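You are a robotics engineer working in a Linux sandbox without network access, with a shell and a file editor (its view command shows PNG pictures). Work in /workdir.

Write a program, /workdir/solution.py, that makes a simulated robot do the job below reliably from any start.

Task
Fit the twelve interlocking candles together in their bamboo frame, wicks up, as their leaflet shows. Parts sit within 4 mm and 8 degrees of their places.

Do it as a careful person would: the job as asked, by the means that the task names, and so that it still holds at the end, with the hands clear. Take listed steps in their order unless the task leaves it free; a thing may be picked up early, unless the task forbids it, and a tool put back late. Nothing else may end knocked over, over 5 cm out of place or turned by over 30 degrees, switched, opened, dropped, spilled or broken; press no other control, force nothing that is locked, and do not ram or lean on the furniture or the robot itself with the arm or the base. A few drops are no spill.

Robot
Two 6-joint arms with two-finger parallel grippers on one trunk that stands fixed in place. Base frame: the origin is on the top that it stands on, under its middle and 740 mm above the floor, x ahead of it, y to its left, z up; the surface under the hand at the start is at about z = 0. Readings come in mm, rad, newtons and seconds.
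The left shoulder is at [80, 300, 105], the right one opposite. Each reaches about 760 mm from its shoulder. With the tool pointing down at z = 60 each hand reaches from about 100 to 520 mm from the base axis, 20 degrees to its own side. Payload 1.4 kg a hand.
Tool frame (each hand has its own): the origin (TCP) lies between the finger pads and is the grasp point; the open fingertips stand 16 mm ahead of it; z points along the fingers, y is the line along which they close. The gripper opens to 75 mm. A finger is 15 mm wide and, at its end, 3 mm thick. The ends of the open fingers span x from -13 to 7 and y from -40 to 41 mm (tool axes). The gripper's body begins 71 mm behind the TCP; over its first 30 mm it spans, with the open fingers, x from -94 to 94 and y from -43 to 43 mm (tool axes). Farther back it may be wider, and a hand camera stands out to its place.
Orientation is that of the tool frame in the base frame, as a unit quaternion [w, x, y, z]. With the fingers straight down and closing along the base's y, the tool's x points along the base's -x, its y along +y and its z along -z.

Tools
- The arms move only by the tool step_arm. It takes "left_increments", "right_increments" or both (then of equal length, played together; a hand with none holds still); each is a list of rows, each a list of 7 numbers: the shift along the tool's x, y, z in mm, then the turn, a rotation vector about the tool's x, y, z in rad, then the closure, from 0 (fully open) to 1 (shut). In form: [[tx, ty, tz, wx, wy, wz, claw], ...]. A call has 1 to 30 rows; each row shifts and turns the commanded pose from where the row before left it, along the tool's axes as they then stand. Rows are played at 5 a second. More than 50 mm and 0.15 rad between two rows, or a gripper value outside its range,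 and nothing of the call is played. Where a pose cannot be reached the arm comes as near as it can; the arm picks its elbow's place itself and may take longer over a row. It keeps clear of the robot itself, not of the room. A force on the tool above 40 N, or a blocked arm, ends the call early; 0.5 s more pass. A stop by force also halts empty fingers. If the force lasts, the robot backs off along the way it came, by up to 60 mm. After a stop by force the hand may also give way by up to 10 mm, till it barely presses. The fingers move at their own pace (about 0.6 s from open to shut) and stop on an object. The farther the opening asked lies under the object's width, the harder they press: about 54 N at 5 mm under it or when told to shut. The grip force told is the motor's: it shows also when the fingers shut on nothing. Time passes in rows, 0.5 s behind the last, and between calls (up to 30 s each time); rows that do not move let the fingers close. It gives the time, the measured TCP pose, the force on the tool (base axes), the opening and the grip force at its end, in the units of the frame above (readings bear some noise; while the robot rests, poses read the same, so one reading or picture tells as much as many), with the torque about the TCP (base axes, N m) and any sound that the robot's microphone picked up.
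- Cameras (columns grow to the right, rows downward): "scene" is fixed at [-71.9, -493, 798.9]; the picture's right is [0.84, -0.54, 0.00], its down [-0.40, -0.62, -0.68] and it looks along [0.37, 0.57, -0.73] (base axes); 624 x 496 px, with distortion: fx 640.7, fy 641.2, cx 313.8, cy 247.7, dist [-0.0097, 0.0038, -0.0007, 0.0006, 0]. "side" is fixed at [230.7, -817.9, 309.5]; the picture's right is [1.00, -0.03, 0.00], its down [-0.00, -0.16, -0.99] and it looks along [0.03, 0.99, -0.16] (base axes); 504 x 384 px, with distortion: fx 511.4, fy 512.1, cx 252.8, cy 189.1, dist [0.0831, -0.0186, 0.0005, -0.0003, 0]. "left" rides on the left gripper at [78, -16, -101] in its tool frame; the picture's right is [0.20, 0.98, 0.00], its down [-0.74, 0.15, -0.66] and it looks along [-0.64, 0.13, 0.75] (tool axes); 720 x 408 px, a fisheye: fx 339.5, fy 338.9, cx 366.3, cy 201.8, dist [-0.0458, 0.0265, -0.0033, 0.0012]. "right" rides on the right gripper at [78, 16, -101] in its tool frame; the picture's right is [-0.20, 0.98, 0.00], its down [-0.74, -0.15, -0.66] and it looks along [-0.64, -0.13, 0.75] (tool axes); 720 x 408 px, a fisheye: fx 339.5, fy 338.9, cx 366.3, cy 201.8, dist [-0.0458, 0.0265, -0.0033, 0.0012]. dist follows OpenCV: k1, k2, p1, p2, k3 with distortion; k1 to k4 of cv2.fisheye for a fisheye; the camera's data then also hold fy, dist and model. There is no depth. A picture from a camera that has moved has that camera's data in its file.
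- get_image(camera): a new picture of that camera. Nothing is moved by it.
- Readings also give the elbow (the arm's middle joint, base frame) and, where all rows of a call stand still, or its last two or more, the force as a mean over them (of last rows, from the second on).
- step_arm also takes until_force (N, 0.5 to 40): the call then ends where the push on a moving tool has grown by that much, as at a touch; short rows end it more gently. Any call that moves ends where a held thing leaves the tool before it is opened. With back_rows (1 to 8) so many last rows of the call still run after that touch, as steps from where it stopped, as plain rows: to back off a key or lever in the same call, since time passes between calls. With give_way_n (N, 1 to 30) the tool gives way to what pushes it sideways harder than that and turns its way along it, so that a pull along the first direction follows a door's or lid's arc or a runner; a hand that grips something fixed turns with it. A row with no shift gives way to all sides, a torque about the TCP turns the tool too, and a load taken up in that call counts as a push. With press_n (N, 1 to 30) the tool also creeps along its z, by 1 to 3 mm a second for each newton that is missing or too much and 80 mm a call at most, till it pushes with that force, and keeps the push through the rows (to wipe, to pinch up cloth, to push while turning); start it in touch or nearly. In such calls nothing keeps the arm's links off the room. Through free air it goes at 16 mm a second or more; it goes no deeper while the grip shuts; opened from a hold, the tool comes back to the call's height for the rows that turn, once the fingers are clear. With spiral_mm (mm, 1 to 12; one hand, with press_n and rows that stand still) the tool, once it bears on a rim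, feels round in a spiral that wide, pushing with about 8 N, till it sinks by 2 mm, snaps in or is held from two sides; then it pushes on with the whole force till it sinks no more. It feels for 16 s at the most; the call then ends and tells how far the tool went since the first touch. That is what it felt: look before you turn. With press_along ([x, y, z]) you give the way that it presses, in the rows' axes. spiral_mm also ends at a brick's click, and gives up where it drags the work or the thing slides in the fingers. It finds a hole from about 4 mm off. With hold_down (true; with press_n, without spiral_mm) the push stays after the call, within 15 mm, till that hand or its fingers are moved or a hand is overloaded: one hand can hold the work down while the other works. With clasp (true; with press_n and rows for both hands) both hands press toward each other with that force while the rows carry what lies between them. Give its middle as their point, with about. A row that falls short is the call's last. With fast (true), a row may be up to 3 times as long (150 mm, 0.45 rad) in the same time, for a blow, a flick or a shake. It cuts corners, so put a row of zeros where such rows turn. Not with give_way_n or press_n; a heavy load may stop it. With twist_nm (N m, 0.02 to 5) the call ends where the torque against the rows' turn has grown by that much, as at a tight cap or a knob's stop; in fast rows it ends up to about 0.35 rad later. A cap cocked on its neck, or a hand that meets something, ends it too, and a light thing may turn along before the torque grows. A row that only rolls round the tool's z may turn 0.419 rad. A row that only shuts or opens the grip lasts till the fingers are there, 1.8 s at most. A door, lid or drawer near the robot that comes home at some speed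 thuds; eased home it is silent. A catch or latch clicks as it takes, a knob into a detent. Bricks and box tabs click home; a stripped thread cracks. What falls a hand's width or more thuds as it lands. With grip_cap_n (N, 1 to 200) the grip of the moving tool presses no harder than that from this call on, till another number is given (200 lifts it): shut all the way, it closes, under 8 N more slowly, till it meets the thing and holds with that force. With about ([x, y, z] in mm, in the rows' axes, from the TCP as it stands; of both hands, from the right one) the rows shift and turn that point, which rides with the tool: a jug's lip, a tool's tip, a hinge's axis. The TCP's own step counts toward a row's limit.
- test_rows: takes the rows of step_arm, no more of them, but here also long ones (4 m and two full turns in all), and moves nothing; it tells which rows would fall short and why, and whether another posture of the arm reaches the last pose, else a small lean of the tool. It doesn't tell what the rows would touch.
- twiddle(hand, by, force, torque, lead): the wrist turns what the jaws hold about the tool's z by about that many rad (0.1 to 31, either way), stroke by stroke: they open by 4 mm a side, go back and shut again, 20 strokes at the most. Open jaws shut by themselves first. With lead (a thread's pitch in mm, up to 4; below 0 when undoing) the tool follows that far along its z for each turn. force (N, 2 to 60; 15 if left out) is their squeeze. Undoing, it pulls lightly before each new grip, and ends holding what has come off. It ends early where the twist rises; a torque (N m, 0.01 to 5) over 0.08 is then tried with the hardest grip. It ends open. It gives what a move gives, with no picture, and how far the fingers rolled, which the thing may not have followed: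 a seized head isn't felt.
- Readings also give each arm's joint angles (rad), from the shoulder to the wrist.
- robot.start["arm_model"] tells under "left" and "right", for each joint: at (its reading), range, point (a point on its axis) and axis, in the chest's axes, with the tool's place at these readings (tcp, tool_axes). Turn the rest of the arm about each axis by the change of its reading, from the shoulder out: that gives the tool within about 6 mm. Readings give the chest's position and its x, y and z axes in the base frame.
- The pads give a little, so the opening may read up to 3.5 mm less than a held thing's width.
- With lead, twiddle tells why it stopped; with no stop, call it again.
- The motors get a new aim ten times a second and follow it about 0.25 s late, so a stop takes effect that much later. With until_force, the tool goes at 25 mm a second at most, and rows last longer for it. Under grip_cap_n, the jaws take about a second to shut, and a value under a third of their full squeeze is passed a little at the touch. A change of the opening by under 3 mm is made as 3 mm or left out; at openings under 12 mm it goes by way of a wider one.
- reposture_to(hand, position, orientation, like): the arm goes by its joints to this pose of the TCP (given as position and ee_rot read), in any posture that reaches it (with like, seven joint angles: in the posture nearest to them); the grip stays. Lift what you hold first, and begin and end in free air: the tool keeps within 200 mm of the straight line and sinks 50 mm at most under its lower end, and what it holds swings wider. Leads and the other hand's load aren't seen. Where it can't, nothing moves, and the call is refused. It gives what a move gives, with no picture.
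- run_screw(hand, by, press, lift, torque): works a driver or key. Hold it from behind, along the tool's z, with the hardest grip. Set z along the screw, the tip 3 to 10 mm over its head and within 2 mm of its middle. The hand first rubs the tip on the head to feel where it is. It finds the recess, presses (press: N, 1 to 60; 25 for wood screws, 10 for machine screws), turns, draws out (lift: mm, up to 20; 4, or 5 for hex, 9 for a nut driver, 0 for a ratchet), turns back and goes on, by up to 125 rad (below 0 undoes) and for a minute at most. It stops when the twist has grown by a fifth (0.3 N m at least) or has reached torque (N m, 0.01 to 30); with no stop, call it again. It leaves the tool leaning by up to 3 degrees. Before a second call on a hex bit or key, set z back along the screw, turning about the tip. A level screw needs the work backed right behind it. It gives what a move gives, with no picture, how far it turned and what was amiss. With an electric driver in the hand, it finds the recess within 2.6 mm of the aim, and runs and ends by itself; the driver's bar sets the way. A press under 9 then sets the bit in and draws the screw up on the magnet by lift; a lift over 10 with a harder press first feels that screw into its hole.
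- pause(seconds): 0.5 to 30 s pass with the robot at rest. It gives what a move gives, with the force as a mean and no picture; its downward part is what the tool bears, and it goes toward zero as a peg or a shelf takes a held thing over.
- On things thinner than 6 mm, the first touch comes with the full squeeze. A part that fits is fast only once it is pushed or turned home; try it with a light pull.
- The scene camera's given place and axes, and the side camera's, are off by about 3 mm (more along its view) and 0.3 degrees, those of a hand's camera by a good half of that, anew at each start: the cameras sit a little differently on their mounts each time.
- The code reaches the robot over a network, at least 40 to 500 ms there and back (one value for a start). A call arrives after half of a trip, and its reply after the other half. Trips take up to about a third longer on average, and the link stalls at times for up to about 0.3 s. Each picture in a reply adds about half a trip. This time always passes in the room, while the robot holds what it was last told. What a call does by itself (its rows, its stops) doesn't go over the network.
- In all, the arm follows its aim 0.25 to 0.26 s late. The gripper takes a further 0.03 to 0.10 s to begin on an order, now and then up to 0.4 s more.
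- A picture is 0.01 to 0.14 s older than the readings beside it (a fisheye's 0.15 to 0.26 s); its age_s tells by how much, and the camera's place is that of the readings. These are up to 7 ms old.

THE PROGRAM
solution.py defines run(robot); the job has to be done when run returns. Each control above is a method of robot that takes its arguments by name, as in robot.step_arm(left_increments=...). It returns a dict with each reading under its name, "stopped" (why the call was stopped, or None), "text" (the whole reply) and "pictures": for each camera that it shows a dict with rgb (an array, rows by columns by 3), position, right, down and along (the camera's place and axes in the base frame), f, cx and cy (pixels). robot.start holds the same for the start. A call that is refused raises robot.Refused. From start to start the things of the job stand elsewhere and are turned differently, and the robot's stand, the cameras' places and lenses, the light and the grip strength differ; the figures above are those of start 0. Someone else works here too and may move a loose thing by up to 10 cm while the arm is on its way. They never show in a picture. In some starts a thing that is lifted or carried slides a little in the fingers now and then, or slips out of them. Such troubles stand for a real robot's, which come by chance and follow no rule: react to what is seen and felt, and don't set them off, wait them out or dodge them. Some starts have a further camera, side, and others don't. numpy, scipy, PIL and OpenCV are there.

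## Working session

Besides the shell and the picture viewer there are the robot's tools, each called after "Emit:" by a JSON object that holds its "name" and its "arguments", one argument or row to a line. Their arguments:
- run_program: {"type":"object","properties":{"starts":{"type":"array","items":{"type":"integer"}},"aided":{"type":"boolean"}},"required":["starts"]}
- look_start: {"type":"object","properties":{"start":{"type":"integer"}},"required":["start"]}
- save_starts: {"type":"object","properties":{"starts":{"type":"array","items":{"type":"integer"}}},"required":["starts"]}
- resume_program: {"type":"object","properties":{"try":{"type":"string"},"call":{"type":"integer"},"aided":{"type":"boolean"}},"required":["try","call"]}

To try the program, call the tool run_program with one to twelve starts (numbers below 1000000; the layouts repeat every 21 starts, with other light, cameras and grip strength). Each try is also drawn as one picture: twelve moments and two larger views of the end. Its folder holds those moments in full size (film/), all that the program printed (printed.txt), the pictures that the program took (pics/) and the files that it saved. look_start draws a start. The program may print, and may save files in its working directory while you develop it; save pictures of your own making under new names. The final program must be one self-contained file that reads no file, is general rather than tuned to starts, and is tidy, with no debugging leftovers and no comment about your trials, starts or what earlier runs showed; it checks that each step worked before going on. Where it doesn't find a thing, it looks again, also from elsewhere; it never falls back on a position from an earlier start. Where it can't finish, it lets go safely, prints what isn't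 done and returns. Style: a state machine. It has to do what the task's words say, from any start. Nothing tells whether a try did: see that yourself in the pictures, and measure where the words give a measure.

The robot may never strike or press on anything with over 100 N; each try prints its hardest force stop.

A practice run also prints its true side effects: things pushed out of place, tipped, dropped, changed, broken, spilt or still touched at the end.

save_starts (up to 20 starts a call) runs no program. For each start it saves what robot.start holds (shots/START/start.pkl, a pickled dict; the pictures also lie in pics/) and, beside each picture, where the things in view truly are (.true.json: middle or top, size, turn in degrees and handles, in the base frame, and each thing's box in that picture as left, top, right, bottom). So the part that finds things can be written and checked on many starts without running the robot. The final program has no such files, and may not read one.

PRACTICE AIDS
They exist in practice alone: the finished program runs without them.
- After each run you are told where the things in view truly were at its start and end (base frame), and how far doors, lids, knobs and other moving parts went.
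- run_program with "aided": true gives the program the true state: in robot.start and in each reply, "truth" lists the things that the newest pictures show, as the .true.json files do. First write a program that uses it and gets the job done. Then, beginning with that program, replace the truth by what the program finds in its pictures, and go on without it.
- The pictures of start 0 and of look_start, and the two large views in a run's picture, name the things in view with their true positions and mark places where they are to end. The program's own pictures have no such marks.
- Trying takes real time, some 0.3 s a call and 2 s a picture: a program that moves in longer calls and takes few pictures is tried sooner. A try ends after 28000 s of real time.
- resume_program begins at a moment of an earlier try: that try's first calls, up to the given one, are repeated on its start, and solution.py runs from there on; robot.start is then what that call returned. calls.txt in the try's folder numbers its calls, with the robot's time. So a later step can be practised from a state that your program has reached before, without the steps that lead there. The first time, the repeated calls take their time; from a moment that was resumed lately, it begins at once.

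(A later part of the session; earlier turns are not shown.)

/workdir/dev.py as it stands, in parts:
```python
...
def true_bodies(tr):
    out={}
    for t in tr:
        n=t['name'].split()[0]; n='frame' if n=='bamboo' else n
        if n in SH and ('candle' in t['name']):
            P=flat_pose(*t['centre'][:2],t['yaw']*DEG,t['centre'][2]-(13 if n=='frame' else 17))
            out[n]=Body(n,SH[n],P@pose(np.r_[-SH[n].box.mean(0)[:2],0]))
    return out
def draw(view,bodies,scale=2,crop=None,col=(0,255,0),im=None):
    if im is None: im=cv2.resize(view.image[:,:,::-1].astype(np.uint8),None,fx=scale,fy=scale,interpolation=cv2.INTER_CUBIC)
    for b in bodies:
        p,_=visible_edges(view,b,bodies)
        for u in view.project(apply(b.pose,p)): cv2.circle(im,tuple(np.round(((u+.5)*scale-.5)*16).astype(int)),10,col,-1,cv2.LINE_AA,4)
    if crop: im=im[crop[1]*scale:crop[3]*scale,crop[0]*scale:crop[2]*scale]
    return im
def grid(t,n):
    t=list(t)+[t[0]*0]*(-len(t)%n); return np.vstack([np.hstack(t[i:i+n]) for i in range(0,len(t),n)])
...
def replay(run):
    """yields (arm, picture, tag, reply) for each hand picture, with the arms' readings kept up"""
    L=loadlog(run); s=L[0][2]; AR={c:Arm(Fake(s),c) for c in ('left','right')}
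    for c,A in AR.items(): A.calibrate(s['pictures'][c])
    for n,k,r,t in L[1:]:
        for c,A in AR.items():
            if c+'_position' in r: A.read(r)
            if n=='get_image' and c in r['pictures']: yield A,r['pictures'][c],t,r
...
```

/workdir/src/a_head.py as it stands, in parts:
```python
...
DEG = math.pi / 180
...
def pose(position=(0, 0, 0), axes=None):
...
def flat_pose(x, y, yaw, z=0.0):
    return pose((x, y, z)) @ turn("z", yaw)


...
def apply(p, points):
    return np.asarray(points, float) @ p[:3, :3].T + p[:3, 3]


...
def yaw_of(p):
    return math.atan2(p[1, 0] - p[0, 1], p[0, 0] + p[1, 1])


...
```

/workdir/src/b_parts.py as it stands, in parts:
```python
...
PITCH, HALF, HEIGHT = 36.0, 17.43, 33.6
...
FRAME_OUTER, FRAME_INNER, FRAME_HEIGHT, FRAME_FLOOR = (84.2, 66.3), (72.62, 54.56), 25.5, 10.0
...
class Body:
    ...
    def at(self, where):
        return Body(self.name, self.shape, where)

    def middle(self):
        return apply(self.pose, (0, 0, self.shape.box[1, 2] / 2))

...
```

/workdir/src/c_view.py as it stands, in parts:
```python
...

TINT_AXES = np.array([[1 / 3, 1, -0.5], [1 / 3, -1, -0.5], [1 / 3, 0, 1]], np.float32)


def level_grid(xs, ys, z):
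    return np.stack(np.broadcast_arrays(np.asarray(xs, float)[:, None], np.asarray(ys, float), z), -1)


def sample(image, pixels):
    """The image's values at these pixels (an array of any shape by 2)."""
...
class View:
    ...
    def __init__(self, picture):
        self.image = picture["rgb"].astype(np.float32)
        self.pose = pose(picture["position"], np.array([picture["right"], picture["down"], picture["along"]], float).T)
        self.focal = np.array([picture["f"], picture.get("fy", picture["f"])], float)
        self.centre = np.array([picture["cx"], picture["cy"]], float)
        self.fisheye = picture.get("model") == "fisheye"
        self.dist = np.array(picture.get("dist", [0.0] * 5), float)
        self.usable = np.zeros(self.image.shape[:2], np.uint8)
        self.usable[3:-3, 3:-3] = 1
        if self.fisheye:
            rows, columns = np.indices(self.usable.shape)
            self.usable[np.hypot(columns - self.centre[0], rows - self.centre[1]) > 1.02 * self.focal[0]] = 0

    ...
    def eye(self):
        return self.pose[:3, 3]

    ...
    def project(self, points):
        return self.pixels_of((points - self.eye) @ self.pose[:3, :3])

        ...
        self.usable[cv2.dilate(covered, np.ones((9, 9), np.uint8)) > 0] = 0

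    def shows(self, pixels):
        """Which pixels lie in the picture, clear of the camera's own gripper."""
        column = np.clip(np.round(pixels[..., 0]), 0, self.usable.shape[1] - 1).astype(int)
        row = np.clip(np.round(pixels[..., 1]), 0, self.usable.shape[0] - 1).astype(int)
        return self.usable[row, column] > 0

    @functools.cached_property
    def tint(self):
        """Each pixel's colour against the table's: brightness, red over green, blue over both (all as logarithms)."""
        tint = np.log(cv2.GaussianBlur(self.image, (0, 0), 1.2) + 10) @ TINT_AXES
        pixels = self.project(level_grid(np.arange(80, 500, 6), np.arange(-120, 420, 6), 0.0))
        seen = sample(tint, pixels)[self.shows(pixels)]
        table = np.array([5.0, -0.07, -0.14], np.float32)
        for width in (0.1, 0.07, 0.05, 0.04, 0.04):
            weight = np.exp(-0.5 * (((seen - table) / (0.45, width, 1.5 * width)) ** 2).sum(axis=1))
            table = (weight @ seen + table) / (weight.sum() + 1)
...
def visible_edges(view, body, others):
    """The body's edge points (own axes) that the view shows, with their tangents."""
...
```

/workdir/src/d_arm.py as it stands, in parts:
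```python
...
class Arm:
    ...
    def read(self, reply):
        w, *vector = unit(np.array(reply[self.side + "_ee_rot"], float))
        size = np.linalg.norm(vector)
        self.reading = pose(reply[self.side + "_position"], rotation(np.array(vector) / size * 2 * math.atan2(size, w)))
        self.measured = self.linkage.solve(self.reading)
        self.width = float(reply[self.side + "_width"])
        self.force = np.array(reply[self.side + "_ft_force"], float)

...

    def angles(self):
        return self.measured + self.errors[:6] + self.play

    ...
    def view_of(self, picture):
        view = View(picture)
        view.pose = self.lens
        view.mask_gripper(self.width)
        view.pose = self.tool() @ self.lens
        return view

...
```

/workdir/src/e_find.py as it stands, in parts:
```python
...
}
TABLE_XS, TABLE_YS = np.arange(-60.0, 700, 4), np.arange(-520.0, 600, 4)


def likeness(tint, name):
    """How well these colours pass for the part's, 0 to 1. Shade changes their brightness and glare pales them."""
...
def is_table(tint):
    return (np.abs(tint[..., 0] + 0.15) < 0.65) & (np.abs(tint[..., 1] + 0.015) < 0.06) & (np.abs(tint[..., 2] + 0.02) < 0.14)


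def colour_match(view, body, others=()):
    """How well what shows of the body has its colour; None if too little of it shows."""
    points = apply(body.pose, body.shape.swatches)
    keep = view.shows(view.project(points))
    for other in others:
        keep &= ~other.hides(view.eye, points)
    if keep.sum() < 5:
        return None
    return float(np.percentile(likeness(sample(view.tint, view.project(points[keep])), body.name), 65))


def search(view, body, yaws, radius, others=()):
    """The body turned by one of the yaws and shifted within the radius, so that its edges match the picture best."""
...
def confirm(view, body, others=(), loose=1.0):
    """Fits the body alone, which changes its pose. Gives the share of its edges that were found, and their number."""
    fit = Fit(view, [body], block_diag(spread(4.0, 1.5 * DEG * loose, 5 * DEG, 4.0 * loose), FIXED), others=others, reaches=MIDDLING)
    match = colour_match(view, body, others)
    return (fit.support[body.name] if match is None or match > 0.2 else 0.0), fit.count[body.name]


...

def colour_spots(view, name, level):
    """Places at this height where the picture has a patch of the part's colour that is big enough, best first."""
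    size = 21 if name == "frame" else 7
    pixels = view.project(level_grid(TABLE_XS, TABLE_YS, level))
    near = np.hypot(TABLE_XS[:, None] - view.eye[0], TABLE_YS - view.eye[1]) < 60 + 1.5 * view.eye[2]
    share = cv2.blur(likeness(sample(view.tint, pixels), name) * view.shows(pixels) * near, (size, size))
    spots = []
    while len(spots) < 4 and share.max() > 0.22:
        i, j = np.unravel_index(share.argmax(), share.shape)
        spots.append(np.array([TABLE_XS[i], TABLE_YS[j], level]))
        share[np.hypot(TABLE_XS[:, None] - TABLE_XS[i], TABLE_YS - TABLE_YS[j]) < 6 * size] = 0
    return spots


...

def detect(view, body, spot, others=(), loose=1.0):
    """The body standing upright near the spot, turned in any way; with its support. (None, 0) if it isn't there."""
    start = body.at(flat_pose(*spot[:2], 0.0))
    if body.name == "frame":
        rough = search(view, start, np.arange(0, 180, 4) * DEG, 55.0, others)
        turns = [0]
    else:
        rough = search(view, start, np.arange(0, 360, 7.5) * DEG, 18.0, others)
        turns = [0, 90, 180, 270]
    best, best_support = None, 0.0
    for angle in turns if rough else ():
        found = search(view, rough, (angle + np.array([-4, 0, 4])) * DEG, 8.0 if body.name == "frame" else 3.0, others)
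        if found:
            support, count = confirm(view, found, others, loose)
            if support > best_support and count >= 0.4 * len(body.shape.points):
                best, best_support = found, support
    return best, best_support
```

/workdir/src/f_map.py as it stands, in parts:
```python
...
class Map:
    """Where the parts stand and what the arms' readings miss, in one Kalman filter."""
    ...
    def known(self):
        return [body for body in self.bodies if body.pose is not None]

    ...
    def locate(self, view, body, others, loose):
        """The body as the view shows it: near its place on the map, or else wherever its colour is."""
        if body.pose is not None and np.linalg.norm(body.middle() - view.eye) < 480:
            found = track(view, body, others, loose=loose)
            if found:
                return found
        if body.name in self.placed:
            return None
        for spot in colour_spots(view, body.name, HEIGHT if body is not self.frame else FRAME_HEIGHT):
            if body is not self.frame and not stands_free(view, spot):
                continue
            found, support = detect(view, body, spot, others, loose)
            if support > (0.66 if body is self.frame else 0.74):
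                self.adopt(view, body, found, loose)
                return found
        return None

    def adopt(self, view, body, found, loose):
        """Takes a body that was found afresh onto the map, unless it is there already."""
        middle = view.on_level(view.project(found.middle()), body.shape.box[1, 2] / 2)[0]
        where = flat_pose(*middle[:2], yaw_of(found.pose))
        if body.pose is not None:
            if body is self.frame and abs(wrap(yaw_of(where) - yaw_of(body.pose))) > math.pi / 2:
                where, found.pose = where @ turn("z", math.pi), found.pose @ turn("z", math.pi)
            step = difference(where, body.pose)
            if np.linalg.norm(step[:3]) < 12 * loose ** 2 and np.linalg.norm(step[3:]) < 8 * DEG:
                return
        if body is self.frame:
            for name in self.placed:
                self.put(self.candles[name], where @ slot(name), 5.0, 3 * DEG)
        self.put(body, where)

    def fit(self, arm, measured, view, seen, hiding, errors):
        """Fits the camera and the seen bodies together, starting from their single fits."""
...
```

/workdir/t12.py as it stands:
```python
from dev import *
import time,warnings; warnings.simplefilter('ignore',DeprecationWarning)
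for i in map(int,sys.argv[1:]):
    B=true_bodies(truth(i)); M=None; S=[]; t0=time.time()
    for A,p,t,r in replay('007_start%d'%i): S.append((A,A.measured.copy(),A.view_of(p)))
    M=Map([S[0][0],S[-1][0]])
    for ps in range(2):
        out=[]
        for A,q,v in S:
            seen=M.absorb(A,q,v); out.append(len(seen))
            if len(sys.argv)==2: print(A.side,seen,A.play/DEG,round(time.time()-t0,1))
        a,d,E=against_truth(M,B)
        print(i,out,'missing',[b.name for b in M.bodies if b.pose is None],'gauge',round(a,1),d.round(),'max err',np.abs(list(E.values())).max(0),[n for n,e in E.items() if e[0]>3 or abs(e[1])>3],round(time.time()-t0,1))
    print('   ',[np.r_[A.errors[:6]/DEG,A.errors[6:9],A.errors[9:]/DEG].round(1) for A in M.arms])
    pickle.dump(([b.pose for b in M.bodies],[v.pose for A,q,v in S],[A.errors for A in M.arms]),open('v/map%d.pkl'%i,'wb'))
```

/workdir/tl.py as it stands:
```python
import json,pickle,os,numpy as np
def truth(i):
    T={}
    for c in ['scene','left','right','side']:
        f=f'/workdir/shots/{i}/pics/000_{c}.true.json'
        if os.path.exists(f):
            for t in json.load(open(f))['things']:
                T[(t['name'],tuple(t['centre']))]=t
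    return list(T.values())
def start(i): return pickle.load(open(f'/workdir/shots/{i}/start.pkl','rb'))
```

View /workdir/v/a.png

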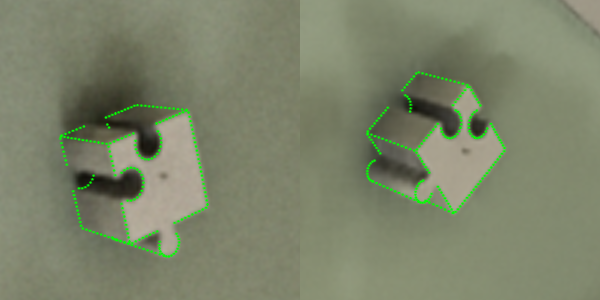

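```bash
cd /workdir && python3 - <<'EOF'
s=open('src/e_find.py').read()
a=s.index('def colour_spots'); b=s.index('def detect')
s=s[:a]+'''def colour_spots(view, name, apart=True):
    """Places where the picture has a big enough patch of the part's colour, best first; if apart, with table round it."""
    size, level = (21, FRAME_HEIGHT) if name == "frame" else (7, HEIGHT)
    tint, shown = view.from_above(level)
    like = likeness(tint, name) * shown
    share = cv2.blur(like, (size, size))
    merit = np.where(share > 0.22, 2 + share - cv2.blur(like, (3 * size, 3 * size)), 0.0)
    if apart:
        bare = cv2.blur(np.float32(is_table(tint) & shown), (3 * size + 2, 3 * size + 2))
        merit = np.where(bare > 0.18, merit + 0.5 * bare * (merit > 0), 0.0)
    spots = []
    while len(spots) < 3 and merit.max() > 0:
        i, j = np.unravel_index(merit.argmax(), merit.shape)
        spots.append(np.array([TABLE_XS[i], TABLE_YS[j], level]))
        merit[np.hypot(TABLE_XS[:, None] - TABLE_XS[i], TABLE_YS - TABLE_YS[j]) < 6 * size] = 0
    return spots


def best_turn(view, body, others=(), loose=1.0):
    """The best of the body's quarter turns on the spot, with its support. (None, 0) if none of them shows."""
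    best, best_support = None, 0.0
    for angle in [0] if body.name == "frame" else [0, 90, 180, 270]:
        found = search(view, body, (angle + np.array([-4, 0, 4])) * DEG, 8.0 if body.name == "frame" else 3.0, others)
        if found:
            support, count = confirm(view, found, others, loose)
            if support > best_support and count >= 0.4 * len(body.shape.points):
                best, best_support = found, support
    return best, best_support


def detect(view, body, spot, others=(), loose=1.0):
    """The body standing upright near the spot, turned in any way, with its support."""
    yaws, radius = (np.arange(0, 180, 4), 55.0) if body.name == "frame" else (np.arange(0, 360, 7.5), 18.0)
    rough = search(view, body.at(flat_pose(*spot[:2], 0.0)), yaws * DEG, radius, others)
    return best_turn(view, rough, others, loose) if rough else (None, 0.0)
'''
s=s.replace("TABLE_XS, TABLE_YS = np.arange(-60.0, 700, 4), np.arange(-520.0, 600, 4)\n","")
open('src/e_find.py','w').write(s)
s=open('src/c_view.py').read()
s=s.replace('''np.float32)


def level_grid''','''np.float32)
CELL = 4.0
TABLE_XS, TABLE_YS = np.arange(-60.0, 760, CELL), np.arange(-520.0, 600, CELL)


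def level_grid''')
s=s.replace('''    @functools.cached_property
    def response(self):''','''    def from_above(self, level):
        """The tints over the table's cells at this height, and which of the cells show well."""
        key = (level, self.pose.tobytes())
        if self.plan_key != key:
            pixels = self.project(level_grid(TABLE_XS, TABLE_YS, level))
            near = np.hypot(TABLE_XS[:, None] - self.eye[0], TABLE_YS - self.eye[1]) < 60 + 1.5 * self.eye[2]
            self.plan_key, self.plan = key, (sample(self.tint, pixels), self.shows(pixels) & near)
        return self.plan

    @functools.cached_property
    def response(self):''')
s=s.replace('''        self.usable = np.zeros(self.image.shape[:2], np.uint8)
''','''        self.plan_key = self.plan = None
        self.usable = np.zeros(self.image.shape[:2], np.uint8)
''')
open('src/c_view.py','w').write(s)
s=open('src/f_map.py').read()
a=s.index('        for spot in colour_spots'); b=s.index('    def adopt')
s=s[:a]+'''        for spot in colour_spots(view, body.name):
            clear = [other for other in others if np.linalg.norm(other.middle()[:2] - spot[:2]) > 25 or other.name == "frame"]
            found, support = detect(view, body, spot, clear, loose)
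            if support > (0.66 if body is self.frame else 0.74) and not self.has_rival(view, found, support, clear, loose):
                self.adopt(view, body, found, loose)
                return found
        return None

    def has_rival(self, view, found, support, others, loose):
        """Whether another candle explains better what was found."""
        merit = support + 0.1 * colour_match(view, found)
        for rival in self.candles.values() if found.name != "frame" else ():
            match = colour_match(view, rival.at(found.pose))
            if rival.name != found.name and match > 0.15:
                if best_turn(view, rival.at(found.pose), others, loose)[1] + 0.1 * match > merit:
                    return True
        return False

'''+s[b:]
open('src/f_map.py','w').write(s)
s=open('src/e_find.py').read()
s=s.replace('''has its colour; None if too little of it shows."""''','''has its colour, 0 to 1; undecided if too little of it shows."""''').replace('''    if keep.sum() < 5:
        return None''','''    if keep.sum() < 5:
        return 0.21''').replace('''    match = colour_match(view, body, others)
    return (fit.support[body.name] if match is None or match > 0.2 else 0.0), fit.count[body.name]''','''    return (fit.support[body.name] if colour_match(view, body, others) > 0.2 else 0.0), fit.count[body.name]''')
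open('src/e_find.py','w').write(s)
EOF
cat > src/g_room.py <<'EOF'


# ---------------------------------------------------------------- what else is on and round the table

LEAFLET_LEAN, LEAFLET_HEIGHT, KIT_HEIGHT = 31 * DEG, 290.0, 125.0
LEVELS = np.arange(0.0, 420, 6)


class Room:
    """Keeps the arms off whatever is not bare table: the wall at the left, the leaflets that lean back at the far
    side, the other kit at the right, and the robot's own posts."""

    def __init__(self, views, bodies, arms):
        cells = level_grid(TABLE_XS, TABLE_YS, 0.0)
        x, y = cells[..., 0], cells[..., 1]
        bare = np.zeros(x.shape, bool)
        for view in views:
            tint, shown = view.from_above(0.0)
            bare |= ndimage.binary_opening(is_table(tint) & shown, np.ones((3, 3)))
        self.wall = self.find_wall(bare)
        beyond = y > np.polyval(self.wall, x)
        for body in bodies:
            bare |= body.distance(cells + (0, 0, 5)) < 10
        posts = np.zeros(x.shape)
        for centre, radius, height in [((0, 0), 52, 55), ((0, 0), 38, 420), *((arm.foot_place(), 46, 80) for arm in arms)]:
            posts = np.maximum(posts, height * (np.hypot(x - centre[0], y - centre[1]) < radius))
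        plates = (x < 110) & (np.abs(y) > 185) | (np.hypot(x, y) < 75) | (x < 0)
        taken = ndimage.binary_opening(~bare & ~beyond & ~plates, np.ones((7, 7)))
        behind = np.cumsum(taken & (x > 480), axis=0) * CELL
        leaflets = np.minimum(behind / math.tan(LEAFLET_LEAN), LEAFLET_HEIGHT) * taken
        kit = np.where(ndimage.binary_erosion(taken, iterations=2), KIT_HEIGHT, 25.0) * (taken & (y < -70) & (x < 490))
        self.heights = np.max([posts, leaflets, kit, 25.0 * taken, 3.0 * plates, 1000.0 * beyond], axis=0)
        solid = self.heights[..., None] > np.maximum(LEVELS, 5)
        self.field = (ndimage.distance_transform_edt(~solid, (CELL, CELL, LEVELS[1])) - CELL / 2).astype(np.float32)
        self.field[solid] = -ndimage.distance_transform_cdt(solid)[solid] * CELL

    @staticmethod
    def find_wall(bare):
        """The line y(x) along which the bare table ends at the left."""
        rows = np.flatnonzero((TABLE_XS > 120) & (TABLE_XS < 600) & bare.any(axis=1))
        xs, ys = TABLE_XS[rows], np.array([TABLE_YS[bare[row]].max() for row in rows]) + CELL / 2
        lines = [np.polyfit(xs[[a, b]], ys[[a, b]], 1) for a, b in itertools.combinations(range(0, len(xs), 8), 2)]
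        on_line = max((np.abs(np.polyval(line, xs) - ys) < 4 for line in lines), key=np.sum)
        return np.polyfit(xs[on_line], ys[on_line], 1)

    def distance(self, points):
        place = (points - (TABLE_XS[0], TABLE_YS[0], 0.0)) / (CELL, CELL, LEVELS[1])
        return ndimage.map_coordinates(self.field, place.T, order=1, mode="nearest")
EOF
python3 - <<'EOF'
s=open('src/d_arm.py').read()
s=s.replace('''    def angles(self):''','''    def foot_place(self):
        return self.linkage.base[:2] + self.errors[6:8]

    def angles(self):''')
open('src/d_arm.py','w').write(s)
EOF
export OMP_NUM_THREADS=1 OPENBLAS_NUM_THREADS=1; (python3 t12.py 0 1 2 3 4 5 > v/o1.txt &  python3 t12.py 6 7 8 9 10 > v/o2.txt; wait); cat v/o1.txt v/o2.txt | grep -v array
cat >> dev.py <<'EOF'
def surveyed(i):
    bp,vp,er=pickle.load(open('v/map%d.pkl'%i,'rb')); V=[];AR=[]
    for (A,p,t,r),P in zip(replay('007_start%d'%i),vp):
        v=A.view_of(p); v.pose=P; V.append(v)
        if A not in AR: AR.append(A)
    M=Map(AR)
    for b,P in zip(M.bodies,bp): b.pose=P
    for A,e in zip(AR,er): A.errors=e
    return M,V
def room_picture(R,M):
    im=cv2.applyColorMap(np.clip(R.heights*.8+40*(R.heights>0),0,255).astype(np.uint8),cv2.COLORMAP_JET)[::-1,::-1]; im=cv2.resize(im,None,fx=2,fy=2,interpolation=0)
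    for b in M.known():
        P=apply(b.pose,b.shape.points)
        for p in P: im[int((TABLE_XS[-1]-p[0])/2),int((TABLE_YS[-1]-p[1])/2)]=255
    return im
EOF
cat > t14.py <<'EOF'
from dev import *
import time
T=[]
for i in range(11):
    M,V=surveyed(i); t=time.time(); R=Room(V,M.known(),M.arms); print(i,R.wall[0],np.polyval(R.wall,300),round(time.time()-t,1)); T.append(room_picture(R,M))
cv2.imwrite('v/a.png',grid(T,3))
EOF
python3 t14.py
```

```text
0 [6, 4, 3, 5, 5, 5, 5, 7, 5] missing [] gauge -0.7 [ 1. -1.] max err [0.94 0.56] [] 15.8
0 [6, 5, 3, 5, 6, 6, 6, 7, 5] missing [] gauge -0.7 [ 1. -1.] max err [0.93 0.55] [] 27.3
1 [6, 6, 8, 8, 8, 5, 3, 4, 2] missing [] gauge -0.2 [-6. -2.] max err [1.26 0.57] [] 15.2
1 [7, 6, 7, 9, 8, 5, 4, 4, 2] missing [] gauge -0.3 [-6. -2.] max err [1.23 0.57] [] 28.1
2 [7, 3, 3, 5, 6, 4, 8, 8, 7] missing [] gauge 0.5 [-2.  3.] max err [1.74 0.61] [] 14.6
2 [8, 4, 3, 6, 7, 4, 8, 8, 7] missing [] gauge 0.5 [-2.  3.] max err [1.71 0.6 ] [] 26.1
3 [7, 6, 3, 5, 7, 4, 5, 6, 5] missing [] gauge -0.4 [ 7. -1.] max err [1.11 0.51] [] 16.9
3 [7, 7, 3, 5, 7, 5, 5, 6, 5] missing [] gauge -0.4 [ 7. -1.] max err [1.06 0.49] [] 30.9
4 [7, 6, 6, 9, 8, 5, 2, 2, 2] missing [] gauge -0.1 [-1. -0.] max err [1.06 0.61] [] 17.4
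4 [8, 7, 6, 9, 8, 5, 2, 2, 2] missing [] gauge -0.1 [-2. -1.] max err [1.03 0.61] [] 32.2
5 [7, 7, 6, 8, 8, 5, 3, 3, 3] missing [] gauge 0.2 [-3. -1.] max err [1.11 1.  ] [] 17.4
5 [9, 7, 6, 8, 8, 5, 3, 3, 3] missing [] gauge 0.2 [-3. -1.] max err [1.12 0.99] [] 31.2
6 [7, 7, 4, 4, 7, 4, 6, 7, 6] missing [] gauge -0.4 [ 3. -1.] max err [ 1.37 89.98] ['blue'] 14.7
6 [7, 7, 4, 4, 8, 4, 7, 7, 6] missing [] gauge -0.4 [ 3. -1.] max err [ 1.36 89.97] ['blue'] 25.9
7 [9, 5, 3, 6, 5, 7, 4, 5, 6] missing [] gauge -0.1 [4. 0.] max err [1.18 0.53] [] 17.2
7 [10, 6, 3, 6, 6, 7, 4, 5, 6] missing [] gauge -0.1 [5. 0.] max err [1.1  0.49] [] 30.3
8 [8, 6, 4, 5, 7, 5, 5, 5, 5] missing [] gauge 0.4 [2. 2.] max err [1.34 0.53] [] 13.7
8 [10, 7, 4, 5, 7, 5, 5, 5, 5] missing [] gauge 0.4 [3. 2.] max err [1.28 0.52] [] 24.8
9 [7, 5, 2, 6, 6, 6, 6, 6, 4] missing [] gauge -0.1 [11.  0.] max err [1.01 0.85] [] 15.3
9 [10, 5, 4, 6, 6, 6, 6, 6, 4] missing [] gauge -0.1 [11. -0.] max err [1.07 0.57] [] 29.0
10 [8, 5, 3, 4, 6, 5, 5, 7, 4] missing [] gauge 0.3 [1. 2.] max err [410.95   8.18] ['grey'] 14.9
10 [8, 5, 3, 4, 6, 5, 5, 6, 4] missing [] gauge 0.3 [1. 2.] max err [411.15   5.25] ['grey'] 27.6
0 0.012505341119498407 435.3337131462753 0.5
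1 0.005312633527987531 534.1518302236149 0.6
2 -0.012455490670844832 432.52884204529266 0.5
3 0.010764644171988282 434.70013041625543 0.6
4 2.0453068177444754e-16 534.0 0.5
5 -0.0012336228122206178 533.6332557671866 0.6
6 0.010148127047429178 434.6011964107676 0.5
7 -1.7570136905219812e-16 433.99999999999994 0.4
8 -0.012291696339552988 433.0232160660874 0.5
9 0.0019921965591758045 484.99556025999203 0.6
10 -0.012284574846888103 433.05640222190567 0.5
```

View /workdir/v/a.png

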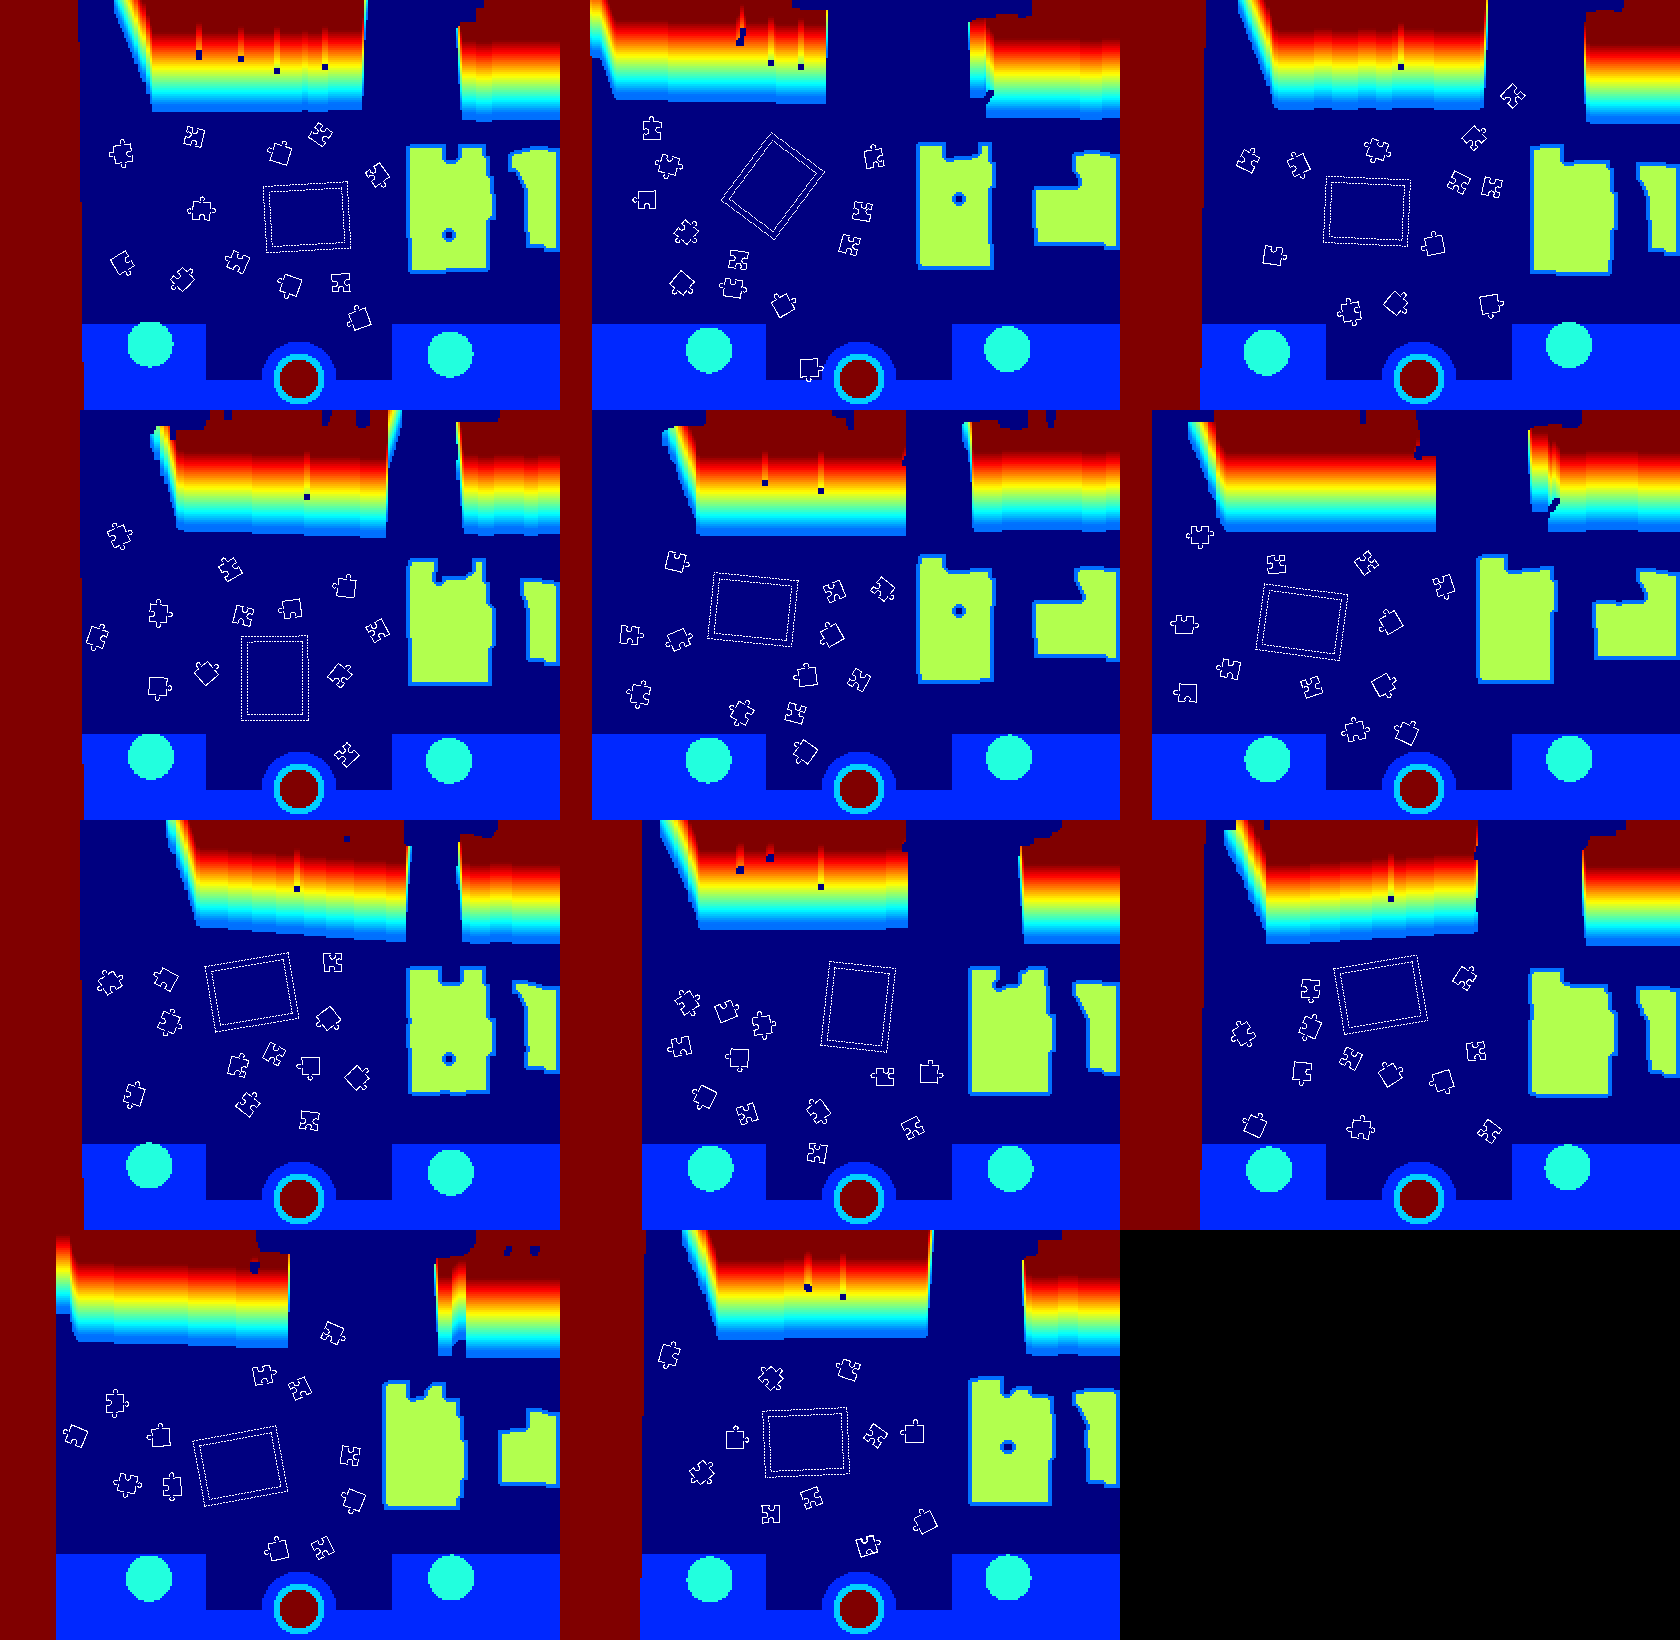

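```bash
cd /workdir && cat > t13.py <<'EOF'
from dev import *
T=[]
for i,name,real in ((10,'grey','black'),(6,'blue','blue')):
  B=true_bodies(truth(i)); bp,vp,er=pickle.load(open('v/map%d.pkl'%i,'rb'))
  for (A,p,t,r),P in zip(replay('007_start%d'%i),vp):
    v=A.view_of(p); v.pose=P; u=v.project(B[real].middle())
    if v.shows(u+np.array([(0,0),(15,0),(-15,0),(0,15),(0,-15)])).any():
        out=[]
        for n in {name,real}:
            f,s=detect(v,B[n],B[real].middle()); out.append((n,round(s,2),f and (len(visible_edges(v,f,[])[0]),round(colour_match(v,f),2),round(yaw_of(f.pose)/DEG))))
        print(i,out,round(np.linalg.norm(v.eye-B[real].middle())))
        im=cv2.copyMakeBorder(draw(v,[],3),150,150,150,150,0); x,y=(u*3).astype(int)+50; T.append(im[y:y+200,x:x+200])
cv2.imwrite('v/a.png',grid(T,6))
EOF
python3 t13.py
```

```text
10 [('grey', 0.0, None), ('black', 0.0, None)] 436
10 [('grey', 0.77, (201, 0.34, 17)), ('black', 0.86, (189, 0.51, -162))] 488
10 [('grey', 0.77, (179, 0.7, 18)), ('black', 0.0, None)] 428
10 [('grey', 0.59, (183, 0.42, 18)), ('black', 0.75, (168, 0.39, -162))] 300
10 [('grey', 0.0, None), ('black', 0.85, (210, 0.89, -161))] 353
10 [('grey', 0.0, None), ('black', 0.91, (211, 0.91, -162))] 490
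6 [('blue', 0.85, (115, 0.93, -138))] 339
6 [('blue', 0.95, (147, 0.93, 132))] 326
6 [('blue', 0.79, (125, 0.93, 43))] 320
6 [('blue', 0.83, (228, 0.9, 132))] 418
```

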